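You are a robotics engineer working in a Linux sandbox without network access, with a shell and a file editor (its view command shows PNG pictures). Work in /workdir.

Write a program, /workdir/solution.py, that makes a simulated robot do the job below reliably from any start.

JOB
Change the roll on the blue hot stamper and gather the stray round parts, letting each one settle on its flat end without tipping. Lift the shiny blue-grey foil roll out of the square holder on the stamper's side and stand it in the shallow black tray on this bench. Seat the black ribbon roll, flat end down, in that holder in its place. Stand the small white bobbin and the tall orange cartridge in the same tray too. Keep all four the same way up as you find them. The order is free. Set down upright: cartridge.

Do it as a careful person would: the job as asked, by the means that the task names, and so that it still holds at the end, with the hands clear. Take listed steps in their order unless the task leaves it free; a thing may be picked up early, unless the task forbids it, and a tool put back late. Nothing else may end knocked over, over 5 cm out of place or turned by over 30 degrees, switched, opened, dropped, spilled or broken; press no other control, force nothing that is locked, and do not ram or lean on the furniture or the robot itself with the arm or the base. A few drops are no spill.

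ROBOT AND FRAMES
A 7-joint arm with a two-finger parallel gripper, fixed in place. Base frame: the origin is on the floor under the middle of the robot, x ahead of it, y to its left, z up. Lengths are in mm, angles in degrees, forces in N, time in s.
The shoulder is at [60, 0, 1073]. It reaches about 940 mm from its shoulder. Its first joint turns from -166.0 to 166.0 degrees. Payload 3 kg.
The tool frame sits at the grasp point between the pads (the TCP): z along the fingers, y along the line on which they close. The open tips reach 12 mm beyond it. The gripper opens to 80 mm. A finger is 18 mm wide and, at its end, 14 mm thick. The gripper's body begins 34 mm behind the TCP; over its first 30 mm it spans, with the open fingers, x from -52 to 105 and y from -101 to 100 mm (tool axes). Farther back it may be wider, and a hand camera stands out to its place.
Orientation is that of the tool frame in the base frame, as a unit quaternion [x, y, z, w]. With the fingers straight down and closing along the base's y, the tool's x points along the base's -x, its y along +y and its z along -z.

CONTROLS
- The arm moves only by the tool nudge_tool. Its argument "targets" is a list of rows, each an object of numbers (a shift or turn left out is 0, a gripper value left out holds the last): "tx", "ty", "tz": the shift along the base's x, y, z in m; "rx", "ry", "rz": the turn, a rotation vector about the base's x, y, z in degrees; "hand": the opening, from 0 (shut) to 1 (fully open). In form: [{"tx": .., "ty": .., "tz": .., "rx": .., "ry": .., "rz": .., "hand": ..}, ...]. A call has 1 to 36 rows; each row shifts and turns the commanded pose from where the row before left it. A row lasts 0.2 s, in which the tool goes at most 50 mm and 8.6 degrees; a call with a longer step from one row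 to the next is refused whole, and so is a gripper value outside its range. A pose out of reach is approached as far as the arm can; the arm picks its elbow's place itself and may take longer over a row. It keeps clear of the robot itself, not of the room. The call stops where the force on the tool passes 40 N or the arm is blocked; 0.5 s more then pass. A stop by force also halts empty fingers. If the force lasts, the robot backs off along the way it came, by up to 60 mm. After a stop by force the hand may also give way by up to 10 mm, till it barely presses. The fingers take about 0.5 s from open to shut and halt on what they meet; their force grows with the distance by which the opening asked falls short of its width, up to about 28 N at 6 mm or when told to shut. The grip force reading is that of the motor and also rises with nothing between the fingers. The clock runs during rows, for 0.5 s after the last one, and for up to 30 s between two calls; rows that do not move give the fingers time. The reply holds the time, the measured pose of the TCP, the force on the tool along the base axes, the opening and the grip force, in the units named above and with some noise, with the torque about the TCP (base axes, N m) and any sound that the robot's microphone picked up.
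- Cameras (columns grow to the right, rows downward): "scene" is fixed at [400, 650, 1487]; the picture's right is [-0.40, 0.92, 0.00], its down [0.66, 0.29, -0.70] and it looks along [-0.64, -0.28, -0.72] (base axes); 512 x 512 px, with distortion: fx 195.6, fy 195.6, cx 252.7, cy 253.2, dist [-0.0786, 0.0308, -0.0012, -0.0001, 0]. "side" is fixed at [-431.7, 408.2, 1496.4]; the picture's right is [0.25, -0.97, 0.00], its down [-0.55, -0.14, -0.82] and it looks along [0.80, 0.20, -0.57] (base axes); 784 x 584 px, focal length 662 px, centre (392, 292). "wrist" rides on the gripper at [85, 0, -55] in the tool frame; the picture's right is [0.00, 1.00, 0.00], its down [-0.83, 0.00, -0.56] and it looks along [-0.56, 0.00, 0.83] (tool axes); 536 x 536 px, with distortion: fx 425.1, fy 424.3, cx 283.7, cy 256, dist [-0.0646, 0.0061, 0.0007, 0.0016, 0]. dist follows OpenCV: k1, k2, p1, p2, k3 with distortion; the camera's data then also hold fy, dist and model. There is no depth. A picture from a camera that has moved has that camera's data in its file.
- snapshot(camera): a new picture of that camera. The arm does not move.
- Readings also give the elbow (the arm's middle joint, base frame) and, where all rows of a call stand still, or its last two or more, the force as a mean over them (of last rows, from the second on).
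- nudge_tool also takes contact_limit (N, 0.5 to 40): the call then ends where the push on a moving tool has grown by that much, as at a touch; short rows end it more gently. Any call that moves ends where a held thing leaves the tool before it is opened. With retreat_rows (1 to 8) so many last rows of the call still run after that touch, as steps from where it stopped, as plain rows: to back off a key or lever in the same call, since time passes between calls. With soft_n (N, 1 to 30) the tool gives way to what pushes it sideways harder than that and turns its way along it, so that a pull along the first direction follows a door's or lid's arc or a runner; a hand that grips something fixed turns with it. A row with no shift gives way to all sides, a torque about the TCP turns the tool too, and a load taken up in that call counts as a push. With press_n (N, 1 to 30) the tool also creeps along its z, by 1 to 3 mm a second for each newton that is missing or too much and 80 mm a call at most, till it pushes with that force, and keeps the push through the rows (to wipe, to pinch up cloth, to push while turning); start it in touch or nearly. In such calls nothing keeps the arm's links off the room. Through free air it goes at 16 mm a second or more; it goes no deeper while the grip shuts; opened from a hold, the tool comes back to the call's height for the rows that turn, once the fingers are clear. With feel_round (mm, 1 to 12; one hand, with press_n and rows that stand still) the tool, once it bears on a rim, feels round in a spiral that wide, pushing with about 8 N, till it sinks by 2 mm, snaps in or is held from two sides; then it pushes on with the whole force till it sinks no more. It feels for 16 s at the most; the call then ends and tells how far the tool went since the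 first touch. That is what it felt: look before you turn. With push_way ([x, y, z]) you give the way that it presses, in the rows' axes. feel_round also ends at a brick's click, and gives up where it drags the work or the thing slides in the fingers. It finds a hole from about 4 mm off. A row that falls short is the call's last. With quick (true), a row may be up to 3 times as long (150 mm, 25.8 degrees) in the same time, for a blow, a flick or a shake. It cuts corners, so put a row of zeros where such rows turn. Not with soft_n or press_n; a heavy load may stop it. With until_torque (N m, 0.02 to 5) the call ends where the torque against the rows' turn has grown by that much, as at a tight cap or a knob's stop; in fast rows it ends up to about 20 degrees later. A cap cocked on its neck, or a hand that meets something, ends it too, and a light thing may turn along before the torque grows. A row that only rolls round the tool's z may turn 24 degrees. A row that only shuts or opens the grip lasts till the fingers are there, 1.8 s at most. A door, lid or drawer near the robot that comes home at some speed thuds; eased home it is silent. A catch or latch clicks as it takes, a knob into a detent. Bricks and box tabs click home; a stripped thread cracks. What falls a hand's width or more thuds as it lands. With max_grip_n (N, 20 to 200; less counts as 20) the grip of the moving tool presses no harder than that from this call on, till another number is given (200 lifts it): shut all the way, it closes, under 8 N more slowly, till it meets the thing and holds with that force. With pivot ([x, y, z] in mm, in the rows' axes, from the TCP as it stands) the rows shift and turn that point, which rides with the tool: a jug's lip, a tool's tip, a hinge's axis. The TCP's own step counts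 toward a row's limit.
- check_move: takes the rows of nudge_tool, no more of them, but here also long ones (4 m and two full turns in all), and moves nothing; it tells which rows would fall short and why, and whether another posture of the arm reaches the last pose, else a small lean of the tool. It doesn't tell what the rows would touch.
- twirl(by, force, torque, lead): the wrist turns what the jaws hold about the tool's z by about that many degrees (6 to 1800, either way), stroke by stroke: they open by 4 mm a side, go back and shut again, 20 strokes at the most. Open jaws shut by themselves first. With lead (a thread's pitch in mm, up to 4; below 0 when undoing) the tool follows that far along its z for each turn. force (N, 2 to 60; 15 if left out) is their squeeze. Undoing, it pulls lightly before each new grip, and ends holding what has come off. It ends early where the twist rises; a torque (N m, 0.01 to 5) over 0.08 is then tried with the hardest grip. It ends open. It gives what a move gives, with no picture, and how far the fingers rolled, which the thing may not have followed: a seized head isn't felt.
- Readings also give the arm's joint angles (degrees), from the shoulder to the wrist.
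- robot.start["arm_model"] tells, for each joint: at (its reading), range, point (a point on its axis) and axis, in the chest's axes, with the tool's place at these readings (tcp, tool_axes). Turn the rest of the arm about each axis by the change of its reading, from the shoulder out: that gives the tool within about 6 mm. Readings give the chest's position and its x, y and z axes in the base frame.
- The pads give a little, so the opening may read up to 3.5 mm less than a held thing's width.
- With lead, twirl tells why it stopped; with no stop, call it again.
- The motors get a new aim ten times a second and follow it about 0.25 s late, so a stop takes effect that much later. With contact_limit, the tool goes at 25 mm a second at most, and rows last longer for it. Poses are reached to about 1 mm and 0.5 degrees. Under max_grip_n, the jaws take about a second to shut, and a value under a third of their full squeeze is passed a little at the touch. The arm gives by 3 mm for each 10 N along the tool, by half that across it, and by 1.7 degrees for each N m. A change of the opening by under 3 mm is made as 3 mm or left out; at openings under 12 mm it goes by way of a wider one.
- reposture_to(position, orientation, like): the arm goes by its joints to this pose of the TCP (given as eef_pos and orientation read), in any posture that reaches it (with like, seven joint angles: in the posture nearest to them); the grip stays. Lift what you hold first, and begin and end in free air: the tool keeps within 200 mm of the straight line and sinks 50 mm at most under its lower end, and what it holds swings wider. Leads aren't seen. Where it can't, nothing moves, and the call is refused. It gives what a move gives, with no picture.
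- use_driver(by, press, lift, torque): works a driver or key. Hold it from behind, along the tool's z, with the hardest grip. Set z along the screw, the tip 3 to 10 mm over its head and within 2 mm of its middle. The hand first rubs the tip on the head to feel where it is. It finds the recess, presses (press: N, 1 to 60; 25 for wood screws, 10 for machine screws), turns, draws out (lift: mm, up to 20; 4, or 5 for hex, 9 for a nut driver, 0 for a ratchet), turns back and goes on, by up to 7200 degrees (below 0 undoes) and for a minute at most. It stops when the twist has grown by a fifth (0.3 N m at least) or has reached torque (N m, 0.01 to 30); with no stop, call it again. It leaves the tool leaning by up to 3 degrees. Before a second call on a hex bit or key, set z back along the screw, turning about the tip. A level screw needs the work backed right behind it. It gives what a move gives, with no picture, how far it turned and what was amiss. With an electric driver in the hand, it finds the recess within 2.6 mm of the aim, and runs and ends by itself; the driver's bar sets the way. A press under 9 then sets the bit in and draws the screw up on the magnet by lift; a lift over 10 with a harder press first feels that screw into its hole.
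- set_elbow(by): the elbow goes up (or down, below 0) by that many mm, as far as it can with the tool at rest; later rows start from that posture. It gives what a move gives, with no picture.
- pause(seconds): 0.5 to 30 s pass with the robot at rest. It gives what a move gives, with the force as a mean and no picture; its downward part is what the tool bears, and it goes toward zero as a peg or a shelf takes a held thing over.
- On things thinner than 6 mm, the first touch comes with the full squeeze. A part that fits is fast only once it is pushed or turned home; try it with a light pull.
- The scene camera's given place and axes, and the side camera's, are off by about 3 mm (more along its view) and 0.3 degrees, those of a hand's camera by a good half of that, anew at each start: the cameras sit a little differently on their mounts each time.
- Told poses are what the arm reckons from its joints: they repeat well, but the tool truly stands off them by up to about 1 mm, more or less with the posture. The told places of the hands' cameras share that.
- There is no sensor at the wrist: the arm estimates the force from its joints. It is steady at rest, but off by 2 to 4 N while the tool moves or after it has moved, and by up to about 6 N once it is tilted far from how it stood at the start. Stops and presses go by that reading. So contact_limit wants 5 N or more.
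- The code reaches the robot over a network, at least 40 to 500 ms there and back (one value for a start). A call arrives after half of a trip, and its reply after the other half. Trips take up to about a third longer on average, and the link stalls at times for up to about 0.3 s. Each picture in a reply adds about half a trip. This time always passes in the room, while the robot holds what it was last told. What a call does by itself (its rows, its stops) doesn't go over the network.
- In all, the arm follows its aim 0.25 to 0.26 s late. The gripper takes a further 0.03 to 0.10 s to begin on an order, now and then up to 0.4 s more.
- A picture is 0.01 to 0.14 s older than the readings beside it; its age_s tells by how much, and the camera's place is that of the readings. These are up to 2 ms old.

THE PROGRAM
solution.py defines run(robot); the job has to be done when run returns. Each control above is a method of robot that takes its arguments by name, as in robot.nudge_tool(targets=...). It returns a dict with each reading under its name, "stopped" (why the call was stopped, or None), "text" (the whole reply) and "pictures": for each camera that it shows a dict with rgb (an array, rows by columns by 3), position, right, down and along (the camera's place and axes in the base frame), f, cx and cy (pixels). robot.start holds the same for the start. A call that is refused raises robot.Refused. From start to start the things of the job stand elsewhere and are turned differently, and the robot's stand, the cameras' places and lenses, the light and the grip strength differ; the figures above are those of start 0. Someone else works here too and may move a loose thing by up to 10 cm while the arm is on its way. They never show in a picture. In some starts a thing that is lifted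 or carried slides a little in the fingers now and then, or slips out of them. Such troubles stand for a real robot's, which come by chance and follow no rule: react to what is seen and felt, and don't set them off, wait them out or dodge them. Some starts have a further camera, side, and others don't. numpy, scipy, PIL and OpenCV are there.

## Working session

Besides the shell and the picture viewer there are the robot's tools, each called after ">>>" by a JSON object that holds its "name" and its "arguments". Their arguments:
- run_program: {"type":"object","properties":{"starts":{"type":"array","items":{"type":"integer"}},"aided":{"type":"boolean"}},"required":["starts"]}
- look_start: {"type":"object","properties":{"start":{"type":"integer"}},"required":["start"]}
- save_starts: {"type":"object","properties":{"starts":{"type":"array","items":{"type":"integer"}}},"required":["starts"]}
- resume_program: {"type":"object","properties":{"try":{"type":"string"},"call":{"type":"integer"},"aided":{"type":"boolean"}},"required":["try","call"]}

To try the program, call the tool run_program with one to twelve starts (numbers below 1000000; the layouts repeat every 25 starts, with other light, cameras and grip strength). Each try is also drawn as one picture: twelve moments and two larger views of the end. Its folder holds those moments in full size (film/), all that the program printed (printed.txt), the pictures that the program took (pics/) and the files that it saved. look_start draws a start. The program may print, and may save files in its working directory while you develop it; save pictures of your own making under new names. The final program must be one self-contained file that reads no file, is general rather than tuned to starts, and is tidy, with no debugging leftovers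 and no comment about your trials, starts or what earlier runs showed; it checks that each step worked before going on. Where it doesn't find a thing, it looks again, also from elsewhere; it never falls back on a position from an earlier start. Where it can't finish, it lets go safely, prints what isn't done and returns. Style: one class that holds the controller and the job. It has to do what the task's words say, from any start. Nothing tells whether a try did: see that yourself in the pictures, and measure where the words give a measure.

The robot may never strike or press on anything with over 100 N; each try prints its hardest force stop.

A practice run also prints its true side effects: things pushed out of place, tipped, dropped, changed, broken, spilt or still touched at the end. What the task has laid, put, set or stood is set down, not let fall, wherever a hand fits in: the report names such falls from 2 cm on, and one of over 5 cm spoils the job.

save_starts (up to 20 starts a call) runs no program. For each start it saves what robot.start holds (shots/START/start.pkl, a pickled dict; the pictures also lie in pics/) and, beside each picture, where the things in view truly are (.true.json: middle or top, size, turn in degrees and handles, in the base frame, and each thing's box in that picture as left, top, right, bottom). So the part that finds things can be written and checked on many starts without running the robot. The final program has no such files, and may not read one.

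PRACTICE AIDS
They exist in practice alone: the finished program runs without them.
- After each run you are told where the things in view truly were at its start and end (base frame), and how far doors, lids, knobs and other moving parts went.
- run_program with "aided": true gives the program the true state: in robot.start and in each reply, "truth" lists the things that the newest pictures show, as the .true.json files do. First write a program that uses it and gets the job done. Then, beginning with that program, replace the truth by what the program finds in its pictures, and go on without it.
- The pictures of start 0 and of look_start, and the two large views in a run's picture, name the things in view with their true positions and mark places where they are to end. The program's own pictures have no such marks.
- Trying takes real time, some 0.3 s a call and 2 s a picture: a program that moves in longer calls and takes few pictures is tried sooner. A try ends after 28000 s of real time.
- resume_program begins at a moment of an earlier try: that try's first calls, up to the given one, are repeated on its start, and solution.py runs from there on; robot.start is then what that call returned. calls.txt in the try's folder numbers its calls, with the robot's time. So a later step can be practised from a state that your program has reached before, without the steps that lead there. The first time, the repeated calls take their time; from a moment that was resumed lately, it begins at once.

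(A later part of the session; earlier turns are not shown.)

```bash
cd /workdir; cat src/b_plan.py
```

```text
    # ------------------------------------------------------------------ arm model

    def to_cell(self, points):
        return (np.asarray(points, float) - self.cell_origin) @ self.cell_axes

    def to_tray(self, points):
        return (points[..., :2] - self.tray[:2]) @ turn_z(self.tray[2])[:2, :2]

    def joints(self):
        return np.array(self.reading["joint angles"], float)

    def tool_rotation(self):
        return self.cell_axes.T @ Rotation.from_quat(self.reading["orientation"]).as_matrix()

    def pose(self):
        """The measured tool pose."""
        axes = self.tool_rotation()
        azimuth = np.arctan2(axes[0, 1], -axes[1, 1])
        lean = np.arctan2(-axes[2, 0], -axes[2, 2])
        return np.r_[self.to_cell(self.reading["eef_pos"]), np.degrees([azimuth, lean])]

    def link_frames(self, joints):
        """Frames of the seven links and the tool, for a batch of postures."""
        frame = np.eye(4)
        frame[:3, :3], frame[:3, 3] = self.cell_axes.T, self.to_cell(self.shoulder)
        frames = np.empty((len(joints), 8, 4, 4))
        for i, (a, d, alpha, sign, offset) in enumerate(JOINTS):
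            angle = np.radians(sign * joints[:, i] + offset)
            c, s = np.cos(angle), np.sin(angle)
            ca, sa = np.cos(np.radians(alpha)), np.sin(np.radians(alpha))
            step = np.zeros((len(joints), 4, 4))
            step[:, 0, 0], step[:, 1, 0], step[:, 2, 0] = c, s * ca, s * sa
            step[:, 0, 1], step[:, 1, 1], step[:, 2, 1] = -s, c * ca, c * sa
            step[:, :, 2], step[:, :, 3] = (0, -sa, ca, 0), (a, -sa * d, ca * d, 1)
            frames[:, i] = frame = frame @ step
        tool = np.eye(4)
        tool[:3, :3], tool[2, 3] = turn_z(FLANGE_TO_TOOL[0]), FLANGE_TO_TOOL[1]
        frames[:, 7] = frame @ tool
        return frames

    @staticmethod
    def jacobian(frames):
        axes = frames[:, :7, :3, 2] * np.array([row[3] for row in JOINTS])[:, None]
        arms = (frames[:, 7:, :3, 3] - frames[:, :7, :3, 3]) / 1000
        return np.concatenate([np.cross(axes, arms), axes], -1).swapaxes(1, 2)

    def follow(self, joints, path):
        """Postures and frames that the arm, moving its joints least, takes along paths."""
        frames = self.link_frames(joints)
        goals = tool_axes(path)
        all_joints, all_frames = [], []
        for t in range(path.shape[1]):
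            turn = np.cross(frames[:, 7, :3, :3], goals[:, t], axis=1).sum(-1) / 2
            error = np.concatenate([(path[:, t, :3] - frames[:, 7, :3, 3]) / 1000, turn], -1)
            jac = self.jacobian(frames)
            gram = jac @ jac.swapaxes(1, 2) + 2e-5 * np.eye(6)
            step = np.degrees(jac.swapaxes(1, 2) @ np.linalg.solve(gram, error[..., None]))[..., 0]
            joints = joints + step / np.maximum(1, np.abs(step).max(1, keepdims=True) / 20)
            frames = self.link_frames(joints)
            all_joints.append(joints)
            all_frames.append(frames)
        return np.stack(all_joints, 1), np.stack(all_frames, 1)

    # ------------------------------------------------------------------ clearance

    @staticmethod
    def furniture():
        left_hose = [(2 * MACHINE_MIDDLE - x1, 2 * MACHINE_MIDDLE - x0, *rest)
                     for x0, x1, *rest in HOSE]
        machines = [np.add(box, (x, x, y, y, 0, 0))
                    for x, y in MACHINE_PLACES for box in (*MACHINE, *HOSE, *left_hose)]
        return [BENCH, HOLDER, *machines]

    def distance_field(self):
        """Signed distance from the furniture on a grid."""
        grid = np.ix_(*[np.arange(a, b, FIELD_STEP, dtype=np.float32)
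                        for a, b in zip(FIELD_ORIGIN, FIELD_END)])
        field = np.float32(np.inf)
        for box in np.array([*self.furniture(), *SURROUNDINGS], np.float32):
            gaps = [np.maximum(box[2 * i] - g, g - box[2 * i + 1]) for i, g in enumerate(grid)]
            outside = np.sqrt(sum(np.maximum(gap, 0) ** 2 for gap in gaps))
            inside = np.minimum(np.maximum(np.maximum(gaps[0], gaps[1]), gaps[2]), 0)
            field = np.minimum(field, outside + inside)
        return field

    def room_distance(self, points, ignore):
        """Distance of points from the furniture, the tray's walls and the other parts."""
        shape, points = points.shape[:-1], points.reshape(-1, 3)
        cells = ((points - FIELD_ORIGIN) / FIELD_STEP).T
        distance = ndimage.map_coordinates(self.field, cells, order=1, mode="nearest")
        near = np.flatnonzero(points[:, 2] < TRAY_TOP + 120)
        if self.tray is not None:
            gap = np.abs(self.to_tray(points[near])) - (TRAY_HALF - TRAY_WALL / 2)
            rim = np.hypot(*np.maximum(gap, 0).T) - np.minimum(gap.max(-1), 0) - TRAY_WALL / 2
            wall = np.hypot(np.maximum(rim, 0), np.maximum(points[near, 2] - TRAY_TOP, 0))
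            distance[near] = np.minimum(distance[near], wall)
        for name, (middle, _) in self.parts.items():
            if name != ignore:
                near = np.flatnonzero(points[:, 2] < middle[2] + 170)
                distance[near] = np.minimum(distance[near], self.part_distance(name, points[near]))
        return distance.reshape(shape)

    def part_distance(self, name, points):
        middle, axis = self.parts[name]
        offset = points - middle
        along = offset @ axis
        across = np.sqrt(np.maximum((offset ** 2).sum(-1) - along ** 2, 0))
        gap = np.stack([across - PARTS[name].radius, abs(along) - PARTS[name].height / 2])
        return np.hypot(*np.maximum(gap, 0)) + np.minimum(gap.max(0), 0)

    def body_distance(self, points):
        """Distance of points from the robot's own column, mast and plate."""
        points = points @ self.cell_axes.T.astype(np.float32) + self.cell_origin.astype(np.float32)
        distance = box_distance(points, BODY_PLATE)
        for x, y, low, high, radius in BODY_CAPSULES:
            rise = points[..., 2] - np.clip(points[..., 2], low, high)
            gap = np.sqrt((points[..., 0] - x) ** 2 + (points[..., 1] - y) ** 2 + rise ** 2)
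            distance = np.minimum(distance, gap - radius)
        return distance

    def load_spheres(self, name, hold):
        """Spheres in the tool frame that wrap a part held like this."""
        part, (middle, axis) = PARTS[name], hold
        levels = np.linspace(-1, 1, 2 + int(part.height // 50)) * (part.height / 2 - 7)
        points = self.circles([(part.radius - 7, level) for level in levels], 8)[0]
        return np.c_[middle + points @ self.part_frames(axis), np.full(len(points), 9.0)]

    def slack(self, frames, hand):
        """Room left beyond its margin for each sphere of the arm, the hand and the load."""
        fingers = [(x, side * (y + hand.opening / 2), z, radius)
                   for x, y, z, radius in FINGER_SPHERES for side in (1, -1)]
        groups = [(link, spheres, LINK_MARGIN) for link, spheres in LINK_SPHERES.items()]
        groups += [(7, HAND_SPHERES, HAND_MARGIN), (7, fingers, FINGER_MARGIN)]
        if hand.load is not None:
            groups.append((7, hand.load[:, None], LOAD_MARGIN))
        points, reach = [], []
        for link, spheres, margin in groups:
            frame, spheres = frames[:, :, link].astype(np.float32), np.array(spheres, np.float32)
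            points.append(spheres[..., :3] @ frame[..., :3, :3].swapaxes(-1, -2)
                          + frame[..., None, :3, 3])
            reach.append(spheres[..., 3].reshape(-1, spheres.shape[-2])[0] + self.caution * margin)
        points = np.concatenate(points, 2)
        distance = self.room_distance(points, hand.ignore)
        wrist = sum(len(LINK_SPHERES[link]) for link in (2, 3, 4)) - 2
        distance[..., wrist:] = np.minimum(distance[..., wrist:],
                                           self.body_distance(points[:, :, wrist:]))
        return distance - np.concatenate(reach)

    # ------------------------------------------------------------------ planning

    def rate(self, joints, poses, steps, hand, leaving=False):
        """Costs and last postures of ways through tool poses; infinite where one is not safe.

        A way that is leaving a tight place may begin inside the margins if it gains room.
        """
        share = np.arange(1, steps + 1)[:, None] / steps
        path = poses[:, :-1, None] * (1 - share) + poses[:, 1:, None] * share
        path = np.concatenate([poses[:, :1], path.reshape(len(poses), -1, 5)], 1)
        postures, frames = self.follow(joints, path)
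        moves = np.abs(np.diff(path, axis=1, prepend=path[:, :1]))
        moves = np.linalg.norm(moves[..., :3], axis=-1) + 2 * moves[..., 3:].sum(-1)
        travel = np.cumsum(moves, 1)[..., None]
        slack = self.slack(frames, hand)
        play = np.minimum(postures - self.limits[0], self.limits[1] - postures)
        play -= 5 * self.caution - 2
        play[..., 3] = np.minimum(play[..., 3], postures[..., 3] - LEAST_ELBOW_BEND)
        leaving = np.reshape(leaving, (-1, 1, 1))
        slack += leaving * np.maximum(0, 1 - slack[:, :1] - 0.1 * travel)
        play += leaving * np.maximum(0, 1 - play[:, :1] - 0.01 * travel)
        crowding = np.exp(-np.clip(slack, 0, 100) / 8).sum(-1)
        strain = np.exp(-np.clip(play, 0, 100) / 6).sum(-1)
        turns = np.abs(np.diff(postures, axis=1, prepend=postures[:, :1]))
        whip = (turns.max(-1) / (moves + 2)).max(1)
        cost = (((crowding + 2 * strain) * moves).sum(1) / 100 + travel[:, -1, 0] / 400
                + turns.sum((1, 2)) / 250 + 6 * np.maximum(whip - 0.7, 0))
        if hand.load is not None:
            cost += (np.maximum(path[..., 2] - BENCH_Z - 100, 0) * moves).sum(1) / 40000
        missed = np.linalg.norm(frames[:, :, 7, :3, 3] - path[..., :3], axis=-1) - 0.2 * moves
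        safe = (slack.min((1, 2)) >= 0) & (play.min((1, 2)) >= 0) & (missed.max(1) < 2) & (whip < 2)
        return np.where(safe, cost, np.inf), postures[:, -1]

    def bearing(self, poses):
        """Direction from the shoulder to the wrist."""
        offset = backed_off(poses, FLANGE_TO_TOOL[1])[..., :2] - self.to_cell(self.shoulder)[:2]
        return np.degrees(np.arctan2(offset[..., 1], offset[..., 0]))

    def plain_postures(self, poses):
        """Elbow-up postures that reach tool poses."""
        bearing = self.bearing(poses)
        joints = np.tile([0.0, -10, 0, 115, 0, 75, 0], (len(poses), 1))
        joints[:, 0] = wrap(bearing + np.degrees(np.arctan2(*self.cell_axes[1::-1, 0])))
        joints[:, 6] = bearing + 180 - poses[:, 3]
        home = np.c_[self.link_frames(joints)[:, 7, :3, 3], poses[:, 3], np.zeros(len(poses))]
        share = np.minimum(np.arange(1, 13) / 9, 1)[:, None]
        joints = self.follow(joints, home[:, None] * (1 - share) + poses[:, None] * share)[0][:, -1]
        roll_middle = self.limits[:, 6].mean()
        joints[:, 6] = roll_middle + wrap(joints[:, 6] - roll_middle)
        return joints

    def rate_ends(self, ends, hand):
        """Costs of the short ways with which a move may end, gone through in a plain posture."""
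        return self.rate(self.plain_postures(ends[:, 0]), ends, 4, hand)[0]

    def favourites(self, costs, count):
        """Indices drawn at random with a liking for low costs."""
        spread = self.random.choice((0.7, 2.0, 6.0), (count, 1))
        return np.argmin(costs - spread * self.random.gumbel(size=(count, len(costs))), 1)

    def unwound(self, ends, poses, joints):
        """The ends with azimuths to which the wrist can turn from these poses."""
        turn = wrap(ends[:, 0, 3] - poses[:, 3])
        roll = joints[:, 6] + wrap(self.bearing(ends[:, 0]) - self.bearing(poses)) - turn
        roll += self.random.normal(0, 25, len(roll)) - self.limits[:, 6].mean()
        ends = ends.copy()
        ends[..., 3] += (poses[:, 3] + turn + 360 * np.round(roll / 360) - ends[:, 0, 3])[:, None]
        return ends

    def detours(self, poses, goals, loaded):
        """Random poses between poses and goals, drawn toward the open space over the bench."""
        count = len(poses)
        share = np.clip(self.random.uniform(-0.3, 1.3, (count, 5)), 0, 1)
        share[:, 1] = share[:, 0]
        via = poses + (goals - poses) * share
        hub = self.random.normal((185, -200, 930), (70, 120, 100), (count, 3))
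        boldness = self.random.random((count, 1))
        via[:, :3] += (hub - via[:, :3]) * boldness * self.random.random((count, 3))
        via[:, 2] += self.random.uniform(0, 50, count)
        if not loaded:
            via[:, 4] *= 1 - boldness[:, 0] * self.random.random(count)
        return via

    def search(self, starts, ends, end_costs, hand, last_hand, rounds=(3, 9), count=120):
        """Safe ways from the starts through the ends, cheapest first, found by growing a tree.

        end_costs has one row a start, and hand.load one entry a start. last_hand is the hand
        on the stretches of an end.
        """
        if not np.isfinite(end_costs).any():
            return []
        tree = [Way(way.cost, way.poses[-1:], way.joints, i, None) for i, way in enumerate(starts)]
        least, found = end_costs.min(1), []
        for done in range(rounds[1]):
            if found and done >= rounds[0]:
                break
            depth = np.array([len(way.poses) for way in tree])
            rank = np.array([way.cost + least[way.start] for way in tree])
            branches = [tree[i] for i in self.favourites(rank - 1.5 * np.minimum(depth, done + 1),
                                                         2 * count)]
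            roots = np.array([way.start for way in branches])
            picks = np.empty(2 * count, int)
            for root in np.unique(roots):
                picks[roots == root] = self.favourites(end_costs[root], (roots == root).sum())
            poses = np.array([way.poses[-1] for way in branches])
            joints = np.array([way.joints for way in branches])
            goals = self.unwound(ends[picks], poses, joints)
            targets = goals[:, 0].copy()
            targets[count:] = self.detours(poses[count:], targets[count:], hand.load is not None)
            each = hand if hand.load is None else hand._replace(load=hand.load[roots])
            costs, joints = self.rate(joints, np.stack([poses, targets], 1), 16, each,
                                      [len(way.poses) == 1 for way in branches])
            costs += [way.cost + 0.3 for way in branches]
            arrived = np.flatnonzero(np.isfinite(costs[:count]))
            if len(arrived):
                last_costs, joints[arrived] = self.rate(joints[arrived], goals[arrived], 5, last_hand)
                costs[arrived] += last_costs + end_costs[roots[arrived], picks[arrived]]
            for i in np.flatnonzero(np.isfinite(costs)):
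                onward = goals[i] if i < count else targets[i:i + 1]
                way = Way(costs[i], np.vstack([branches[i].poses, onward]), joints[i],
                          roots[i], picks[i])
                (found if i < count else tree).append(way)
        return sorted(found, key=lambda way: way.cost)

    def here(self):
        return Way(0.0, self.pose()[None], self.joints(), 0, None)

    def is_clear(self, poses, hands):
        """Whether the way from here through the poses is safe, checked in fine steps."""
        joints, pose = self.joints()[None], self.pose()
        for i, (goal, hand) in enumerate(zip(poses, hands)):
            move = np.abs(goal - pose)
            steps = int(np.linalg.norm(move[:3]) / 5 + move[3:].sum() / 2) + 1
            cost, joints = self.rate(joints, np.array([[pose, goal]]), steps, hand, i == 0)
            if not np.isfinite(cost[0]):
                return False
            pose = goal
        return True

    def first_clear(self, ways, ends, hand, last_hand):
        """The first of the ways that stands a fine check."""
        last = ends.shape[1] - 1
        for way in ways[:12]:
            if self.is_clear(way.poses[1:], [hand] * (len(way.poses) - 1 - last) + [last_hand] * last):
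                return way
        raise Setback("no clear way")

    def plan(self, ends, end_costs, hand, last_hand):
        """The best safe way from here through one of the ends."""
        ways = self.search([self.here()], ends, end_costs[None], hand, last_hand)
        return self.first_clear(ways, ends, hand, last_hand)

    # ------------------------------------------------------------------ grasps and places

    def fits_in_tray(self, name, point, margin=0.0):
        return (np.abs(self.to_tray(point)) < TRAY_HALF - PARTS[name].radius - margin).all()

    def gaps(self, name, points):
        """Room between the part, if it stood at these points, and the other parts."""
        gaps = np.full(len(points), 200.0)
        for other, (middle, _) in self.parts.items():
            if other != name and middle[2] < HOLDER[4]:
                level = np.c_[points, np.full(len(points), middle[2])]
                gaps = np.minimum(gaps, self.part_distance(other, level) - PARTS[name].radius)
        return gaps

    def spots(self, name, place):
        """Points where the part's foot may be set down, and what each costs."""
        if place == "holder":
            return np.array([[*self.holder, HOLDER_FLOOR]]), np.zeros(1)
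        if place == "bench":
            points = np.array([(x, y) for x in range(110, 290, 40) for y in range(-260, 120, 40)])
            tray_gap = (np.abs(self.to_tray(points)) - TRAY_HALF).max(1) - PARTS[name].radius
            gaps = np.minimum(self.gaps(name, points), tray_gap)
            costs = 6 * np.exp(-gaps / 40) + np.abs(points[:, 0] - 180) / 60
            best = [i for i in np.argsort(costs)[:10] if gaps[i] > 20]
            return np.c_[points, np.full(len(points), BENCH_Z)][best], costs[best]
        grid = np.array([(x, y) for x in (-1, 0, 1) for y in (-1, -0.4, 0.4, 1)])
        local = grid * (TRAY_HALF - TRAY_WALL - PARTS[name].radius - 12)
        points = self.tray[:2] + local @ turn_z(self.tray[2])[:2, :2].T
        gaps = self.gaps(name, points)
        waiting = sum(other != name and GOALS[other] == "tray" for other in self.pending())
        costs = 6.0 * waiting * (1 - np.abs(grid)).sum(1) + 4 * np.exp(-gaps / 20)
        good = (gaps > 10) & (points[:, 1] > BENCH[2] + 20)
        return np.c_[points, np.full(len(points), TRAY_FLOOR)][good], costs[good]

    def stand_off(self):
        return max(self.caution, 0.55) * STAND_OFF

    @staticmethod
    def releasing(name):
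        return Hand(2 * PARTS[name].radius + 12, name)

    @staticmethod
    def reaching(name):
        return Hand(min(2 * PARTS[name].radius + 22, FULL_OPEN), name)

    def carrying(self, name, holds):
        return Hand(2 * PARTS[name].radius, name,
                    np.array([self.load_spheres(name, hold) for hold in holds]))

    def hand_now(self):
        return self.carrying(self.held, [self.hold]) if self.held else Hand(self.reading["grip_width"])

    def hold_at(self, name, pose):
        """The part's middle and axis in the tool frame of this pose."""
        middle, axis = self.parts[name]
        return (middle - pose[:3]) @ tool_axes(pose), axis @ tool_axes(pose)

    def setting_down(self, name, hold, feet, azimuths):
        """Poses over, at and away from each foot point that stand a held part upright on it."""
        middle, axis = hold
        lean = np.degrees(np.arctan2(-axis[0], -axis[2]))
        poses = np.array([[*foot, azimuth, lean] for foot in feet for azimuth in azimuths])
        poses = shifted(poses, tool_axes(poses) @ (PARTS[name].height / 2 * axis - middle))
        away = shifted(backed_off(poses, 0.8 * self.stand_off()), 0.2 * self.stand_off() * UP)
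        return np.stack([shifted(poses, HOVER * UP), poses, away], 1)

    def place_ends(self, name, place, hold):
        """Ways down onto a place and back out, their costs, and the foot points they aim at."""
        feet, spot_costs = self.spots(name, place)
        if not len(feet):
            raise Setback(f"no room for the {name}")
        azimuths = np.arange(0, 360, 5 if len(feet) == 1 else 20)
        ends = self.setting_down(name, hold, feet, azimuths)
        costs = self.rate_ends(ends, self.releasing(name)) + np.repeat(spot_costs, len(azimuths))
        return ends, costs, np.repeat(feet, len(azimuths), 0)

    def grasps(self, name):
        """Poses that take the part near its top, and the lean at which each holds it upright."""
        part, (middle, axis) = PARTS[name], self.parts[name]
        tilt, heading = np.degrees([np.arccos(axis[2]), np.arctan2(axis[1], axis[0])])
        turns = [(heading, tilt), (heading + 180, -tilt)] if tilt else [(a, 0) for a in range(0, 360, 10)]
        point = middle + (part.height / 2 - part.depth) * axis
        options = np.array([[*point, azimuth, lean + turn, lean] for azimuth, turn in turns
                            for lean in range(-60, 61, 5) if abs(lean + turn) <= 65])
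        return options[:, :5], options[:, 5]

    def plan_fetch(self, name, place):
        """A way to a grasp of the part from which it can also be carried to the place."""
        grasps, leans = self.grasps(name)
        ends = np.stack([backed_off(grasps, self.stand_off()), grasps,
                         shifted(grasps, FIRST_LIFT * UP)], 1)
        last_hand = self.reaching(name)
        hand = last_hand._replace(ignore=None)
        costs = self.rate_ends(ends, last_hand) + (leans / 30) ** 2
        for pose in self.bad_grasps:
            apart = grasps - pose
            apart[:, 3] = wrap(apart[:, 3])
            costs += 10 * np.exp(-(apart ** 2).sum(1) / 600)
        onward, onward_costs, onward_leans = [], [], []
        for lean in np.unique(leans[np.isfinite(costs)]):
            hold = self.hold_at(name, grasps[leans == lean][0])
            place_ends, place_costs, _ = self.place_ends(name, place, hold)
            costs[leans == lean] += place_costs.min()
            onward.extend(place_ends)
            onward_costs.extend(place_costs)
            onward_leans.extend([lean] * len(place_costs))
        ways = self.search([self.here()], ends, costs[None], hand, last_hand)
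        by_grasp = {way.end: way for way in reversed(ways)}
        ways = sorted(by_grasp.values(), key=lambda way: way.cost)[:40]
        if not ways:
            raise Setback(f"no way to the {name}")
        fitting = leans[[way.end for way in ways], None] == onward_leans
        carries = self.search(ways, np.array(onward), np.where(fitting, onward_costs, np.inf),
                              self.carrying(name, [self.hold_at(name, way.poses[-2]) for way in ways]),
                              self.releasing(name))
        order = dict.fromkeys(carry.start for carry in carries)
        return self.first_clear([ways[i] for i in order], ends, hand, last_hand)

    def plan_carry(self, name, place):
        """A way to set the held part down at the place, and the foot point it aims at."""
        ends, costs, feet = self.place_ends(name, place, self.hold)
        way = self.plan(ends, costs, self.hand_now(), self.releasing(name))
        return way, feet[way.end]

    def plan_view(self, target, distance):
        """A way to a pose from which the hand's camera sees the target, from a new side if it can."""
        leans = self.pose()[4] + np.arange(-24, 25, 8) if self.held else np.arange(-50, 31, 8)
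        poses = np.array([[0, 0, 0, azimuth, lean] for azimuth in range(0, 360, 15) for lean in leans
                          for _ in range(2)], float)
        axes = tool_axes(poses)
        along = axes @ CAMERA_AXES @ ((0, -0.26, 0.965) if self.held else UP)
        eyes = target - distance * along * np.resize((1.0, 0.8), len(poses))[:, None]
        poses[:, :3] = eyes - axes @ CAMERA_PLACE
        sight = target + (eyes - target)[:, None] * np.linspace(0.15, 1, 12)[:, None]
        ends, hand = np.stack([poses, poses], 1), self.hand_now()
        costs = (self.rate_ends(ends, hand) + 30 * (1 + along[:, 2]) + np.resize((0, 4), len(poses))
                 + 8 * np.exp(-self.room_distance(sight, self.held).min(1) / 20))
        for eye in self.vain_eyes:
            costs += 8 * np.exp(-np.linalg.norm(eyes - eye, axis=1) / 80)
        return self.plan(ends, costs, hand, hand).poses[:-1]

    def cautiously(self, planner, *choices):
        """The first plan, with its arguments, that works out with the widest margins."""
        for self.caution in CAUTIONS:
            for choice in choices:
                try:
                    return planner(*choice), choice
                except Setback as setback:
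                    reason = setback
        raise reason

    def plan_elbow(self):
        """By how much the elbow can safely rise with the tool at rest."""
        joints, pose = self.joints()[None], self.pose()[None, None]
        hand = self.hand_now()
        frames = self.link_frames(joints)
        first = top = frames[0, 3, 2, 3]
        least = min(self.slack(frames[None], hand).min(), 0) - 0.5
        for _ in range(120):
            idle = 2 * np.linalg.svd(self.jacobian(frames)[0])[2][-1]
            options, frames = self.follow(joints + [idle, -idle], np.repeat(pose, 2, 0))
            best = np.argmax(frames[:, 0, 3, 2, 3])
            joints, frames = options[best], frames[best]
            play = np.minimum(joints - self.limits[0], self.limits[1] - joints).min()
            if frames[0, 3, 2, 3] < top + 0.05 or play < 8 or self.slack(frames[None], hand).min() < least:
                break
            top = frames[0, 3, 2, 3]
        return top - first
```

```bash
cd /workdir; cat src/c_move.py src/g_look.py
```

```text
    # ------------------------------------------------------------------ motion

    def nudge(self, rows, **options):
        try:
            self.reading = self.robot.nudge_tool(targets=rows, **options)
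        except self.robot.Refused as refusal:
            raise Setback(f"a move was refused: {refusal}") from refusal
        return self.reading["stopped"]

    def rows_through(self, poses):
        """Rows that lead from the measured pose through tool poses."""
        points = np.vstack([self.pose()[:3], poses[:, :3]]) @ self.cell_axes.T
        axes = self.cell_axes @ np.concatenate([self.tool_rotation()[None], tool_axes(poses)])
        turns = Rotation.from_matrix(axes[1:] @ axes[:-1].swapaxes(1, 2)).as_rotvec(degrees=True)
        steps = np.c_[np.diff(points, axis=0) / 1000, turns]
        return [dict(zip(("tx", "ty", "tz", "rx", "ry", "rz"), step)) for step in steps.tolist()]

    def near_pose(self, like):
        """The measured pose, with its azimuth counted like that of another."""
        pose = self.pose()
        pose[3] = like[3] + wrap(pose[3] - like[3])
        return pose

    def travel(self, poses):
        """Go from the first of the poses through the others, starting and ending each leg gently."""
        step, turn = (18, 4) if self.held else (30, 6)
        for start, goal in zip(poses, poses[1:]):
            start = self.near_pose(start)
            move = goal - start
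            count = 1.57 * max(np.linalg.norm(move[:3]) / step, np.hypot(*move[3:]) / turn) + 1
            pieces = int(count // 35) + 1
            share = (1 - np.cos(np.linspace(0, np.pi, int(count / pieces) + 2)[1:, None])) / 2
            for piece in range(pieces):
                stopped = self.nudge(self.rows_through(start + move * (piece + share) / pieces))
                self.check_hold()
                if stopped:
                    raise Setback(f"the arm was stopped: {stopped}")
            miss = self.near_pose(goal) - goal
            if np.linalg.norm(miss[:3]) > 4 or np.abs(miss[3:]).max() > 3:
                raise Setback("the arm fell short")

    def creep(self, goal, step, limit):
        """Go straight to a near pose in rows of this length; tell whether a touch ended it."""
        start = self.near_pose(goal)
        count = min(int(np.linalg.norm(goal[:3] - start[:3]) / step) + 1, 36)
        return bool(self.nudge(self.rows_through(np.linspace(start, goal, count + 1)[1:]),
                               contact_limit=limit))

    def set_opening(self, width, **options):
        self.nudge([{"hand": min(width / FULL_OPEN, 1.0)}], **options)

    def check_hold(self):
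        """Make sure that the part that is carried is still between the fingers."""
        if self.held and self.reading["grip_width"] < 2 * PARTS[self.held].radius - 12:
            name, self.held = self.held, None
            foot = self.pose()[:3] * (1, 1, 0)
            self.parts[name] = (foot + (self.floor_under(foot) + PARTS[name].height / 2) * UP, UP)
            self.unsure.update(PARTS, ["tray"])
            raise Setback(f"the {name} slipped out of the fingers")

    def raise_elbow(self):
        rise = self.plan_elbow()
        if rise > 8:
            self.reading = self.robot.set_elbow(by=float(rise))

    # ------------------------------------------------------------------ keeping track

    def held_pose(self):
        middle, axis = self.hold
        return self.pose()[:3] + self.tool_rotation() @ middle, self.tool_rotation() @ axis

    def follow_held(self, view):
        """Take note where the held part has slid or turned in the fingers."""
        seen = self.fit_part(view, self.held, *self.held_pose(), 5, 9, 10)
        if seen.edges > 0.45 and seen.colour > 0.5:
            middle = (seen.middle - self.pose()[:3]) @ self.tool_rotation() * (1, 0, 1)
            axis = seen.axis @ self.tool_rotation() * (1, 0, 1)
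            axis /= np.linalg.norm(axis)
            turned = axis @ self.hold[1] < np.cos(np.radians(2.5))
            slid = np.linalg.norm(middle - self.hold[0]) > 2.5
            if turned or slid:
                self.hold = (middle, axis if turned else self.hold[1])
        self.parts[self.held] = self.held_pose()

    def follow_tray(self, view):
        """Check the tray's place, and search the picture for it if it is not known."""
        fit = None if self.tray is None else self.fit_tray(view, self.tray, 5)
        if fit and max(fit[1]) > 0.3 and fit[2] < 0.3:
            self.unsure.add("tray")
        if "tray" in self.unsure and not (fit and min(fit[1]) > 0.5 and fit[2] > 0.5):
            fit = self.scan_tray(view)
        if fit and min(fit[1]) > 0.5 and fit[2] > 0.52:
            self.tray = fit[0]
            self.unsure.discard("tray")

    def note(self, name, seen):
        """Record a sighting; a part that is all but upright on a floor stands on it."""
        middle, axis = seen.middle.copy(), seen.axis
        if axis[2] > 0.997:
            floor = HOLDER_FLOOR if middle[2] > HOLDER[4] else self.floor_under(middle)
            axis, level = UP, floor + PARTS[name].height / 2
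            if abs(middle[2] - level) < 6:
                middle[2] = level
        self.parts[name] = (middle, axis)
        self.unsure.discard(name)

    def follow_part(self, view, name, wanted):
        """Check that a part is where it was; tell whether it was seen there."""
        middle, axis = self.parts[name]
        if self.part_match(view, name, middle[None], axis[None], 1)[0][0] < 0.5:
            return False
        seen = self.fit_part(view, name, middle, axis, 7, 4, 0 if axis[2] == 1 else 8)
        sight = self.to_cell(view.eye) - middle
        steep = sight[2] > 0.7 * np.linalg.norm(sight)
        if seen.edges > 0.65 or (seen.edges > 0.42 and seen.colour > 0.6):
            if wanted or steep:
                self.note(name, seen)
            return True
        if seen.share > 0.6 and (seen.edges < 0.25 or seen.colour < 0.4 or steep):
            self.unsure.add(name)
        return False

    def search_part(self, view, name):
        """Search the picture for a part; one that was seen before may also have fallen over."""
        sightings = self.scan_part(view, name)
        if name in self.parts:
            sightings += self.scan_part(view, name, lying=True)
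            sightings.append(self.fit_part(view, name, *self.parts[name], 15, 15, 25))
        others = [other for other in self.parts if other != name and other not in self.unsure]
        sightings = [seen for seen in sightings
                     if seen.share > 0.6 and seen.edges > 0.5 and seen.colour > 0.62
                     and seen.edges + seen.colour > 1.3
                     and all(self.part_distance(other, seen.middle[None])[0] > 8 for other in others)]
        if sightings:
            self.note(name, max(sightings, key=lambda seen: seen.edges + seen.colour))
        return bool(sightings)

    def take_in(self, view, wanted=None):
        """Bring what is known up to date; tell whether the wanted part was seen."""
        if self.held:
            self.parts[self.held] = self.held_pose()
            self.follow_held(view)
        self.follow_tray(view)
        seen = {name for name in list(self.parts)
                if name != self.held and self.follow_part(view, name, name == wanted)}
        seen |= {name for name in reversed(PARTS)
                 if name in self.unsure - seen and self.search_part(view, name)}
        return wanted in seen

    def look(self, wanted=None):
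        return self.take_in(self.snapshot(), wanted)

    def view_from(self, target, distance):
        """Aim the hand's camera at a point and take a picture; None if there is no way to."""
        try:
            poses, _ = self.cautiously(self.plan_view, (np.array(target, float), distance))
            self.travel(poses)
        except Setback:
            return None
        view = self.snapshot()
        self.vain_eyes.append(self.to_cell(view.eye))
        return view

    def survey(self):
        """Look over the bench, and then from elsewhere, till all things have been seen."""
        self.vain_eyes = []
        if not self.held:
            self.set_opening(FULL_OPEN)
        spots = [OVERVIEW, *self.unsure, *SEARCH_VIEWS, OVERVIEW]
        for count, spot in enumerate(spots):
            if count and not self.unsure:
                return
            if isinstance(spot, str):
                if spot not in self.unsure or spot not in self.parts:
                    continue
                spot = (self.parts[spot][0], 280)
            view = self.view_from(*spot)
            if view:
                self.take_in(view)
```

```bash
cd /workdir; cat src/h_job.py src/devtail.py src/tail.py
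```

```text
    # ------------------------------------------------------------------ the job

    def in_holder(self, name):
        return name in self.parts and np.linalg.norm(self.parts[name][0] - HOLDER[5] * UP) < 45

    def is_done(self, name):
        if name not in self.parts or self.tray is None or name == self.held:
            return False
        middle, axis = self.parts[name]
        foot = middle[2] - PARTS[name].height / 2
        if GOALS[name] == "holder":
            return axis[2] == 1 and self.in_holder(name) and abs(foot - HOLDER_FLOOR) < 1
        return axis[2] == 1 and self.fits_in_tray(name, middle) and abs(foot - TRAY_FLOOR) < 1

    def pending(self):
        return [name for name in PARTS if not self.is_done(name)]

    def next_part(self):
        """The part to move next: the first that can be, of those with the fewest setbacks."""
        ready = [name for name in self.pending()
                 if name not in self.unsure and self.setbacks[name] < MOST_SETBACKS
                 and not (self.in_holder("foil roll") if GOALS[name] == "holder" else "tray" in self.unsure)]
        return min(ready, key=lambda name: self.setbacks[name] // 2, default=None)

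    def close_in(self, name, poses):
        """Go on to a planned grasp in stages, following the part; return the poses as corrected."""
        for stage, share in enumerate((0.55, 0.85, 1.0, 1.0)):
            before, axis = self.parts[name]
            seen = self.look(name)
            if name in self.unsure or not (seen or stage):
                self.unsure.add(name)
                raise Setback(f"the {name} is not where it was")
            shift = self.parts[name][0] - before
            if np.linalg.norm(shift) > 12 or axis @ self.parts[name][1] < 0.99:
                raise Setback(f"the {name} has moved")
            if stage and np.linalg.norm(shift) < 3:
                self.parts[name], shift = (before, axis), np.zeros(3)
            if self.holder is None and self.in_holder(name):
                self.holder = self.parts[name][0][:2]
            poses = shifted(poses, shift)
            goal = poses[0] + share * (poses[1] - poses[0])
            if stage == 3 and not shift.any():
                break
            if not self.still_clear([goal, poses[1]], self.reaching(name)):
                raise Setback(f"the way to the {name} is too tight")
            if self.creep(goal, 5, 9):
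                self.bad_grasps.append(poses[1])
                raise Setback(f"the hand met something on its way to the {name}")
        return poses

    def still_clear(self, poses, hand):
        """Whether a planned way, corrected a little, keeps at least a part of its margins."""
        planned, self.caution = self.caution, self.caution - 0.5
        poses = np.array(poses)
        poses[:, 3] = self.pose()[3] + wrap(poses[:, 3] - self.pose()[3])
        clear = self.is_clear(poses, [hand] * len(poses))
        self.caution = planned
        return clear

    def fetch(self, name):
        """Take the part and lift it clear."""
        self.raise_elbow()
        way, _ = self.cautiously(self.plan_fetch, (name, GOALS[name]), (name, "bench"))
        self.set_opening(self.reaching(name).opening)
        self.travel(way.poses[:-2])
        try:
            _, grasp, lifted = self.close_in(name, way.poses[-3:])
            self.set_opening(0, max_grip_n=GRIP_FORCE)
            if not -8 < self.reading["grip_width"] - 2 * PARTS[name].radius < 3:
                self.set_opening(self.reaching(name).opening)
                self.bad_grasps.append(grasp)
                self.unsure.add(name)
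                raise Setback(f"the fingers missed the {name}")
        except Setback:
            self.creep(way.poses[-3], 5, 12)
            raise
        middle, axis = self.hold_at(name, self.pose())
        self.held, self.hold = name, (middle * (1, 0, 1), axis * (1, 0, 1))
        self.creep(lifted, 4, 20)
        self.check_hold()
        self.look()

    def spot_is_good(self, name, place, foot):
        if place == "holder":
            return True
        in_tray = "tray" not in self.unsure and self.fits_in_tray(name, foot, TRAY_WALL + 3)
        return self.gaps(name, foot[None, :2])[0] > 3 and (in_tray or place == "bench")

    def let_down(self, name, place, foot):
        """Lower the held part till it bears on the floor of its place; return the way back out."""
        if place == "holder" and self.holder_misses:
            foot = foot + turn_z(135.0 * self.holder_misses) @ (3, 0, 0)
        for last in (False, True):
            self.look()
            hover, down, away = self.setting_down(name, self.hold, [foot], [self.pose()[3]])[0]
            if not self.spot_is_good(name, place, foot):
                raise Setback(f"the place for the {name} has changed")
            if not self.still_clear([down, away], self.releasing(name)):
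                raise Setback(f"the way down for the {name} is too tight")
            if last:
                break
            self.creep(shifted(down, 18 * UP), 3, 8)
            self.check_hold()
        touched = self.creep(shifted(down, -9 * UP), 1.0, 6)
        self.check_hold()
        self.look()
        middle, axis = self.parts[name]
        height = middle[2] - PARTS[name].height / 2 - foot[2]
        if not (touched and height < 6 and axis[2] > 0.995 and self.spot_is_good(name, place, foot)):
            self.holder_misses += place == "holder"
            self.creep(hover, 4, 20)
            raise Setback(f"the {name} did not come to rest on its place")
        return away

    def deliver(self, name, places):
        """Carry the held part to the first of the places that can be reached, and stand it there."""
        (way, foot), (_, place) = self.cautiously(self.plan_carry, *((name, place) for place in places))
        self.travel(way.poses[:-2])
        away = self.let_down(name, place, foot)
        self.let_go(away)
        self.look(name)

    def let_go(self, away):
        """Open the fingers and draw them back."""
        name, self.held = self.held, None
        self.set_opening(self.releasing(name).opening)
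        self.unsure.add(name)
        self.creep(away, 5, 12)

    def let_go_anyhow(self):
        """Stand the held part on the bench, or failing that on whatever is under it."""
        try:
            self.deliver(self.held, ("bench", "tray"))
        except Setback:
            for _ in range(6):
                if not self.held or self.creep(shifted(self.pose(), -60 * UP), 2, 6):
                    break
            if self.held:
                self.parts[self.held] = self.held_pose()
                self.let_go(backed_off(self.pose(), 50))

    def step(self):
        """Do the next piece of the job; tell whether there was one."""
        name = self.held or self.next_part()
        if name is None:
            return False
        try:
            if not self.held:
                self.fetch(name)
            self.deliver(name, (GOALS[name], "bench"))
            self.setbacks[name] += not self.is_done(name)
        except Setback as setback:
            print(f"Setback: {setback}.")
            self.setbacks[name] += 1
            if self.held and self.setbacks[name] >= MOST_SETBACKS - 2:
                self.let_go_anyhow()
        if not self.held or "tray" in self.unsure:
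            self.survey()
        return True

    def run(self):
        try:
            self.find_cell()
            if self.unsure:
                self.survey()
            checked = False
            for _ in range(MOST_STEPS):
                if self.step():
                    checked = False
                elif checked:
                    break
                else:
                    self.unsure.update(PARTS, ["tray"])
                    self.survey()
                    checked = True
            if self.held:
                self.let_go_anyhow()
        except Setback as setback:
            print(f"Stopped: {setback}.")
        for name in PARTS:
            if not self.is_done(name):
                print(f"Not done: the {name} does not stand in the {GOALS[name]}.")
            elif name in self.unsure:
                print(f"Not confirmed: the {name} was set in the {GOALS[name]} but not seen there again.")
        if not self.pending():
            print("Done: the ribbon roll is in the holder and the other three stand in the tray.")


class Dev(RollChanger):
    NM={'foil roll':'foil roll','ribbon roll':'ribbon roll','bobbin':'bobbin','glue cartridge':'cartridge','tray':'tray'}
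    def say(self,tag):
        r=self.reading
        print(f"{r['time_s']:.1f} {tag} {self.pose().round(1)} F{r['force']} w{r['grip_width']} {(r.get('stopped') or '')[:70]}")
    def snapshot(self,camera='wrist'):
        import inspect
        tag=[f.function for f in inspect.stack() if f.function in('close_in','fetch','let_down','deliver','survey','find_cell')][0]
        r=self.robot.snapshot(camera=camera); self.truth=r.get('truth') or []
        self.log.append((f'{tag} {len(self.log)}',camera,r['pictures'][camera],r.get('truth'),{k:v for k,v in self.reading.items() if k not in('truth','pictures','text')},self.held))
        self.states.append(dict(parts=dict(self.parts),tray=self.tray,unsure=set(self.unsure),hold=self.hold,held=self.held,cell_origin=self.cell_origin,cell_axes=self.cell_axes,camera_shift=self.camera_shift,camera_turn=self.camera_turn,holder=self.holder))
        self.say(f'pic{len(self.log)-1} {tag}')
        return self.make_view(r['pictures'][camera],camera)
    def take_in(self,view,wanted=None):
        hold=self.hold; out=super().take_in(view,wanted); s=''
        for t in self.truth:
            n=self.NM.get(t['name'])
            if n:
                c=self.to_cell(t['centre']); last=self.last.get(n); self.last[n]=c
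                if last is not None and n!=self.held and np.linalg.norm(c-last)>6 and n!=self.lastheld: print('   TRUTH MOVED',n,last.round(),c.round(),t.get('tilt'))
                if n=='tray': e=None if self.tray is None else np.linalg.norm(self.tray[:2]-c[:2])
                else: e=np.linalg.norm(self.parts[n][0]-c) if n in self.parts else None
                s+=f" {n[:3]}={'?' if e is None else '%.1f'%e}"+(f"/t{t['tilt']}" if t.get('tilt',0)>1 else '')
        if not self.held or self.lastheld!=self.held: self.lastheld=self.held
        print('   ',out,'unsure',sorted(self.unsure),s, ('HOLD CHANGED %s %s'%((self.hold[0]-hold[0]).round(1),np.degrees(np.cross(hold[1],self.hold[1])[1]).round(1))) if self.held and hold is not self.hold else '')
        return out
    def cautiously(self,planner,*ch):
        out=super().cautiously(planner,*ch)
        if planner.__name__!='plan_view' or self.caution<1: print('plan',planner.__name__,out[1],self.caution)
        return out
    def nudge(self,rows,**o):
        out=super().nudge(rows,**o)
        if out: self.say('stop')
        return out
def run(robot):
    import sys,pickle; out=sys.stdout; sys.stdout=open('dbg.txt','w',buffering=1); np.set_printoptions(suppress=True)
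    c=Dev(robot); c.log=[]; c.states=[]; c.last={}; c.lastheld=None; c.truth=[]
    try: c.run()
    finally:
        h=[t for t in robot.start.get('truth',[]) if t['name']=='hot stamper foil holder']
        o,R=(np.array([*h[0]['top'][:2],0.]),turn_z(h[0]['yaw'])) if h else (c.cell_origin,c.cell_axes)
        print('cell err',c.to_cell(o),c.to_cell(o+R@[400,-200,0])-[400,-200,0],'holder',c.holder)
        pickle.dump((o,R,c.log),open('log.pkl','wb')); pickle.dump(c.states,open('states.pkl','wb'))


def run(robot):
    RollChanger(robot).run()
```

```bash
cd /workdir; cat src/d_see.py src/e_cell.py
```

```text
    # ------------------------------------------------------------------ pictures

    @staticmethod
    def edge_maps(rgb):
        """Thin edges, as vectors at twice the angle of their normals, at several blurs."""
        tones = cv2.cvtColor(np.sqrt(rgb.astype(np.float32) / 255), cv2.COLOR_RGB2YCrCb)
        tones = cv2.GaussianBlur(tones * np.float32((1, 1.5, 1.5)), (0, 0), 1.1)
        gx, gy = (cv2.Sobel(tones, cv2.CV_32F, *order, scale=1 / 8) for order in ((1, 0), (0, 1)))
        vectors = np.stack([(gx * gx - gy * gy).sum(-1), 2 * (gx * gy).sum(-1)], -1)
        power = np.linalg.norm(vectors, axis=-1)
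        angle = np.arctan2(vectors[..., 1], vectors[..., 0]) / 2
        rows, columns = np.indices(power.shape, np.float32)
        crest = np.ones(power.shape, bool)
        for side in (1, -1):
            crest &= power >= cv2.remap(power, columns + side * np.cos(angle),
                                        rows + side * np.sin(angle), cv2.INTER_LINEAR)
        floor = 25 * np.quantile(power, 0.4) + 4e-5
        vectors *= (crest / (power + floor))[..., None]
        return [cv2.GaussianBlur(vectors, (0, 0), blur) * (2.5 * blur) for blur in BLURS]

    @staticmethod
    def colour_maps(rgb):
        """Where the picture has each of the colours that matter."""
        smooth = cv2.GaussianBlur(rgb, (0, 0), 0.8).astype(np.float32) / 255
        hue, saturation, value = cv2.split(cv2.cvtColor(smooth, cv2.COLOR_RGB2HSV))
        masks = {
            "green": (abs(hue - 155) < 25) & (saturation > 0.3) & (value > 0.12),
            "blue": (abs(hue - 220) < 20) & (saturation > 0.55) & (value > 0.12),
            "orange": (abs(hue - 40) < 22) & (saturation > 0.55) & (value > 0.15),
            "tan": (abs(hue - 30) < 22) & (saturation > 0.2) & (value > 0.15),
            "white": (saturation < 0.25) & (value > 0.35),
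            "black": value * (1 + saturation) < 0.42,
        }
        return {colour: mask.astype(np.float32) for colour, mask in masks.items()}

    def make_view(self, picture, camera):
        eye = np.array(picture["position"], float)
        axes = np.array([picture["right"], picture["down"], picture["along"]], float).T
        if camera == "wrist":
            eye, axes = eye + axes @ self.camera_shift, axes @ self.camera_turn
        lens = picture.get("dist")
        return View(eye, axes, np.array([picture["f"], picture.get("fy", picture["f"])]),
                    np.array([picture["cx"], picture["cy"]]),
                    np.zeros(5) if lens is None else np.array(lens, float),
                    self.edge_maps(picture["rgb"]), self.colour_maps(picture["rgb"]),
                    self.reading if camera == "wrist" else None)

    def snapshot(self, camera="wrist"):
        return self.make_view(self.robot.snapshot(camera=camera)["pictures"][camera], camera)

    def project(self, view, points):
        """Pixels of points; those behind the camera land far outside the picture."""
        local = ((points - self.to_cell(view.eye)) @ (self.cell_axes.T @ view.axes)).astype(np.float32)
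        depth = np.maximum(local[..., 2], 1)
        x, y = local[..., 0] / depth, local[..., 1] / depth
        k1, k2, p1, p2, k3 = view.lens.tolist()
        r2 = np.minimum(x * x + y * y, 4)
        gain = 1 + r2 * (k1 + r2 * (k2 + r2 * k3))
        bent = np.stack([x * gain + 2 * p1 * x * y + p2 * (r2 + 2 * x * x),
                         y * gain + 2 * p2 * x * y + p1 * (r2 + 2 * y * y)], -1)
        return np.where(r2[..., None] < 4, bent * view.focal + view.centre, -99).astype(np.float32)

    @staticmethod
    def lookup(image, pixels):
        """The picture's values at a two-dimensional array of pixels; zero outside it."""
        return cv2.remap(image, pixels, None, cv2.INTER_LINEAR)

    def edge_match(self, view, points, tangents, blur):
        """How well edges run through points along their tangents, from about -1 to 1.

        blur is the tolerance in mm.
        """
        pixels = self.project(view, points)
        dx, dy = np.moveaxis(self.project(view, points + tangents) - pixels, -1, 0)
        distance = np.linalg.norm(points.reshape(-1, 3)[::7] - self.to_cell(view.eye), axis=-1)
        wanted = blur * view.focal[0] / np.median(distance)
        found = self.lookup(view.edges[np.argmin(np.abs(np.log(wanted / np.array(BLURS))))], pixels)
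        match = (found[..., 0] * (dy * dy - dx * dx) - found[..., 1] * 2 * dx * dy)
        return np.clip(match / (dx * dx + dy * dy + 1e-9), -0.5, 1.2)

    def climb(self, score, start, spread, blur):
        """The parameters near start with the best score, searched from coarse to fine."""
        best, spread = np.array(start, float), np.array(spread, float)
        for stage, size in enumerate(0.6 ** np.arange(9)):
            count = 100 * len(best) * (1 if stage else 3)
            trials = best + size * spread * self.random.uniform(-1, 1, (count, len(best)))
            trials[0] = best
            order = np.argsort(-score(trials, blur * size))
            best = trials[order[:1 + min(stage, 5)]].mean(0)
        return best

    @staticmethod
    def dashes(segments, count):
        """Points and unit tangents spread over straight segments."""
        first, last = np.array(segments, float).swapaxes(0, 1)
        share = (np.arange(count)[:, None, None] + 0.5) / count
        tangents = (last - first) / np.linalg.norm(last - first, axis=1, keepdims=True)
        return (first + (last - first) * share).reshape(-1, 3), np.tile(tangents, (count, 1))

    def calibrate(self, view):
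        """Find how the hand's camera sits on its mount from the seams of the finger pads."""
        seams = np.array(PAD_SEAMS) + (0, self.reading["grip_width"] / 2, 0)
        points, tangents = self.dashes([*seams, *(seams * (1, -1, 1))], 14)
        points, tangents = (points - CAMERA_PLACE) @ CAMERA_AXES, tangents @ CAMERA_AXES
        axes, eye = self.cell_axes.T @ view.axes, self.to_cell(view.eye)

        def score(trials, blur):
            back = turn_z(trials[:, 3]) @ axes.T
            return self.edge_match(view, eye + (points - trials[:, None, :3]) @ back,
                                   tangents @ back, blur).mean(1)

        best = self.climb(score, np.zeros(4), (5, 5, 7, 0.4), 1.5)
        if score(best[None], 0.2)[0] < 0.4:
            return False
        self.camera_shift, self.camera_turn = best[:3], turn_z(best[3])
        return True

    @staticmethod
    def behind_boxes(eye, points, boxes):
        """Which points one of the boxes hides from the eye."""
        boxes = np.array(boxes, float)
        rays = (points - eye + 1e-6)[:, None]
        low, high = (boxes[:, ::2] - eye) / rays, (boxes[:, 1::2] - eye) / rays
        enter, leave = np.minimum(low, high).max(-1), np.maximum(low, high).min(-1)
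        return ((enter < np.minimum(leave, 0.99)) & (leave > 0)).any(1)

    def behind_fingers(self, view, points):
        tool = self.cell_axes.T @ Rotation.from_quat(view.reading["orientation"]).as_matrix()
        place, half = self.to_cell(view.reading["eef_pos"]), view.reading["grip_width"] / 2
        boxes = [(-10, 10, *sorted((side * (half + inner), side * (half + 26))), low, high)
                 for inner, low, high in ((-0.5, -7, 10.5), (7, -15, -7), (12, -35, -15))
                 for side in (1, -1)]
        return self.behind_boxes((self.to_cell(view.eye) - place) @ tool, (points - place) @ tool, boxes)

    def in_sight(self, view, points, ignore=None):
        """Which points are in the picture and not behind the furniture, the fingers or a thing."""
        eye = self.to_cell(view.eye)
        solids = [box for box in self.furniture() if box is not HOLDER]
        screens = [*np.add(solids, (3, -3) * 3), (*HOLDER[:5], HOLDER_FLOOR - 3),
                   *walls(HOLDER[1], HOLDER[3], HOLDER_WALL, *HOLDER[4:])]
        hidden = self.behind_boxes(eye, points, screens) | self.behind_fingers(view, points)
        if self.tray is not None and ignore != "tray":
            hidden |= self.behind_boxes(np.r_[self.to_tray(eye), eye[2]],
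                                        np.c_[self.to_tray(points), points[:, 2]],
                                        walls(*TRAY_HALF, TRAY_WALL, BENCH_Z, TRAY_TOP))
        for name, (middle, axis) in self.parts.items():
            if name != ignore and name not in self.unsure:
                frame = self.part_frames(axis)
                hidden |= self.behind_drums(frame @ (eye - middle), (points - middle) @ frame.T,
                                            PARTS[name].drums)
        return self.in_picture(view, points[None])[0] & ~hidden

    # ------------------------------------------------------------------ finding the cell

    def in_picture(self, view, points):
        pixels = self.project(view, points)
        return ((pixels > 2) & (pixels < np.array(view.edges[0].shape[1::-1]) - 3)).all(-1)

    def cell_guesses(self, views):
        """Places and headings of the cell that suit the green bench and blue bases in view."""
        self.cell_origin, self.cell_axes = np.zeros(3), np.eye(3)
        step, reach, half = 10.0, 200, 85
        floor = np.stack(np.meshgrid(*[np.arange(-reach, reach + 1) * step] * 2, [0.0]), -1)[:, :, 0]
        greens = blues = 0
        for view in views:
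            bench = floor + BENCH_Z * UP
            green, blue = (self.lookup(view.colours[colour], self.project(view, bench))
                           for colour in ("green", "blue"))
            greens = greens + green - 0.3 * (self.in_picture(view, bench) - green - blue)
            blues = blues + self.lookup(view.colours["blue"], self.project(view, bench + 55 * UP))
        middle = np.array([np.mean(BENCH[:2]), np.mean(BENCH[2:4]), 0])
        patch = floor[reach - half:reach + half + 1, reach - half:reach + half + 1]
        guesses = []
        for heading in np.arange(0, 360, 4.0):
            points = patch @ turn_z(heading) + middle
            to_bench = box_distance(points + (BENCH_Z - 40) * UP, BENCH)
            on_base = sum(box_distance(points + (-x, -y, 760), MACHINE[0]) < 0 for x, y in MACHINE_PLACES)
            green = (to_bench < 0) * (2.0 - 2 * on_base) - (to_bench < 200)
            scores = sum(cv2.matchTemplate(seen.astype(np.float32), expected.astype(np.float32), cv2.TM_CCORR)
                         for seen, expected in ((greens, green), (blues, 0.5 * on_base)))
            row, column = np.unravel_index(scores.argmax(), scores.shape)
            origin = floor[row + half, column + half] - turn_z(heading) @ middle
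            if ((self.shoulder - origin) @ turn_z(heading))[1] < BENCH[2]:
                guesses.append((scores.max(), origin, heading))
        return sorted(guesses, key=lambda guess: -guess[0])

    def fit_cell(self, views, spread):
        """Move the cell frame onto the edges in these views; tell how well they then agree."""
        segments = [np.add(edge, (x, y, 0)) for x, y in MACHINE_PLACES for edge in MACHINE_EDGES]
        points, tangents = self.dashes(segments + BENCH_EDGES, 8)
        shown = [self.in_sight(view, points)
                 for view in views]
        lengthwise = np.concatenate([abs(tangents[mask, 0]) > 0.5 for mask in shown])
        if min(lengthwise.sum(), (~lengthwise).sum()) < 8:
            return 0.0
        pivot = np.concatenate([points[mask] for mask in shown]).mean(0)

        def agreement(trials, blur):
            turns = turn_z(-trials[:, 2])
            offsets = pivot + np.c_[trials[:, :2], np.zeros(len(trials))][:, None]
            match = np.hstack([self.edge_match(view, (points[mask] - pivot) @ turns + offsets,
                                               tangents[mask] @ turns, blur)
                               for view, mask in zip(views, shown) if mask.any()])
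            return np.stack([match[:, lengthwise].mean(1), match[:, ~lengthwise].mean(1)])

        best = self.climb(lambda *args: agreement(*args).sum(0), np.zeros(3),
                          (spread, spread, spread / 6), spread / 8)
        quality, turn = agreement(best[None], 1.0).min(), turn_z(best[2])
        self.cell_origin = self.cell_origin + self.cell_axes @ (pivot - turn @ pivot + (*best[:2], 0))
        self.cell_axes = self.cell_axes @ turn
        return quality

    def find_cell(self):
        """Find where the cell stands, first roughly from where the hand is, then from close by."""
        pictures, calibrated = self.robot.start["pictures"], False
        for turn in (35, -70, -35, None):
            calibrated = calibrated or self.calibrate(self.make_view(pictures["wrist"], "wrist"))
            views = [self.make_view(pictures[camera], camera) for camera in ("wrist", "scene")]
            guesses = self.cell_guesses(views)
            if guesses:
                _, self.cell_origin, heading = guesses[0]
                self.cell_axes = turn_z(heading)
                if self.fit_cell(views[:1], 25) > 0.4:
                    break
            if turn is None:
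                raise Setback("the bench was not found")
            inward = (self.to_cell(self.shoulder) - self.pose()[:3]) * (1, 1, 0)
            self.creep(shifted(self.pose(), 30 * inward / np.linalg.norm(inward)), 5, 8)
            self.nudge([{"rz": turn / 14}] * 14, contact_limit=8)
            pictures = {camera: self.robot.snapshot(camera=camera)["pictures"][camera]
                        for camera in ("wrist", "scene")}
        views = views[:1]
        for spot in (OVERVIEW, HOLDER_VIEW):
            view = self.view_from(*spot)
            if view:
                views.append(view)
                self.fit_cell(views, 8)
        self.parts["foil roll"] = ((HOLDER_FLOOR + PARTS["foil roll"].height / 2) * UP, UP)
        for view in reversed(views):
            self.take_in(view)
```

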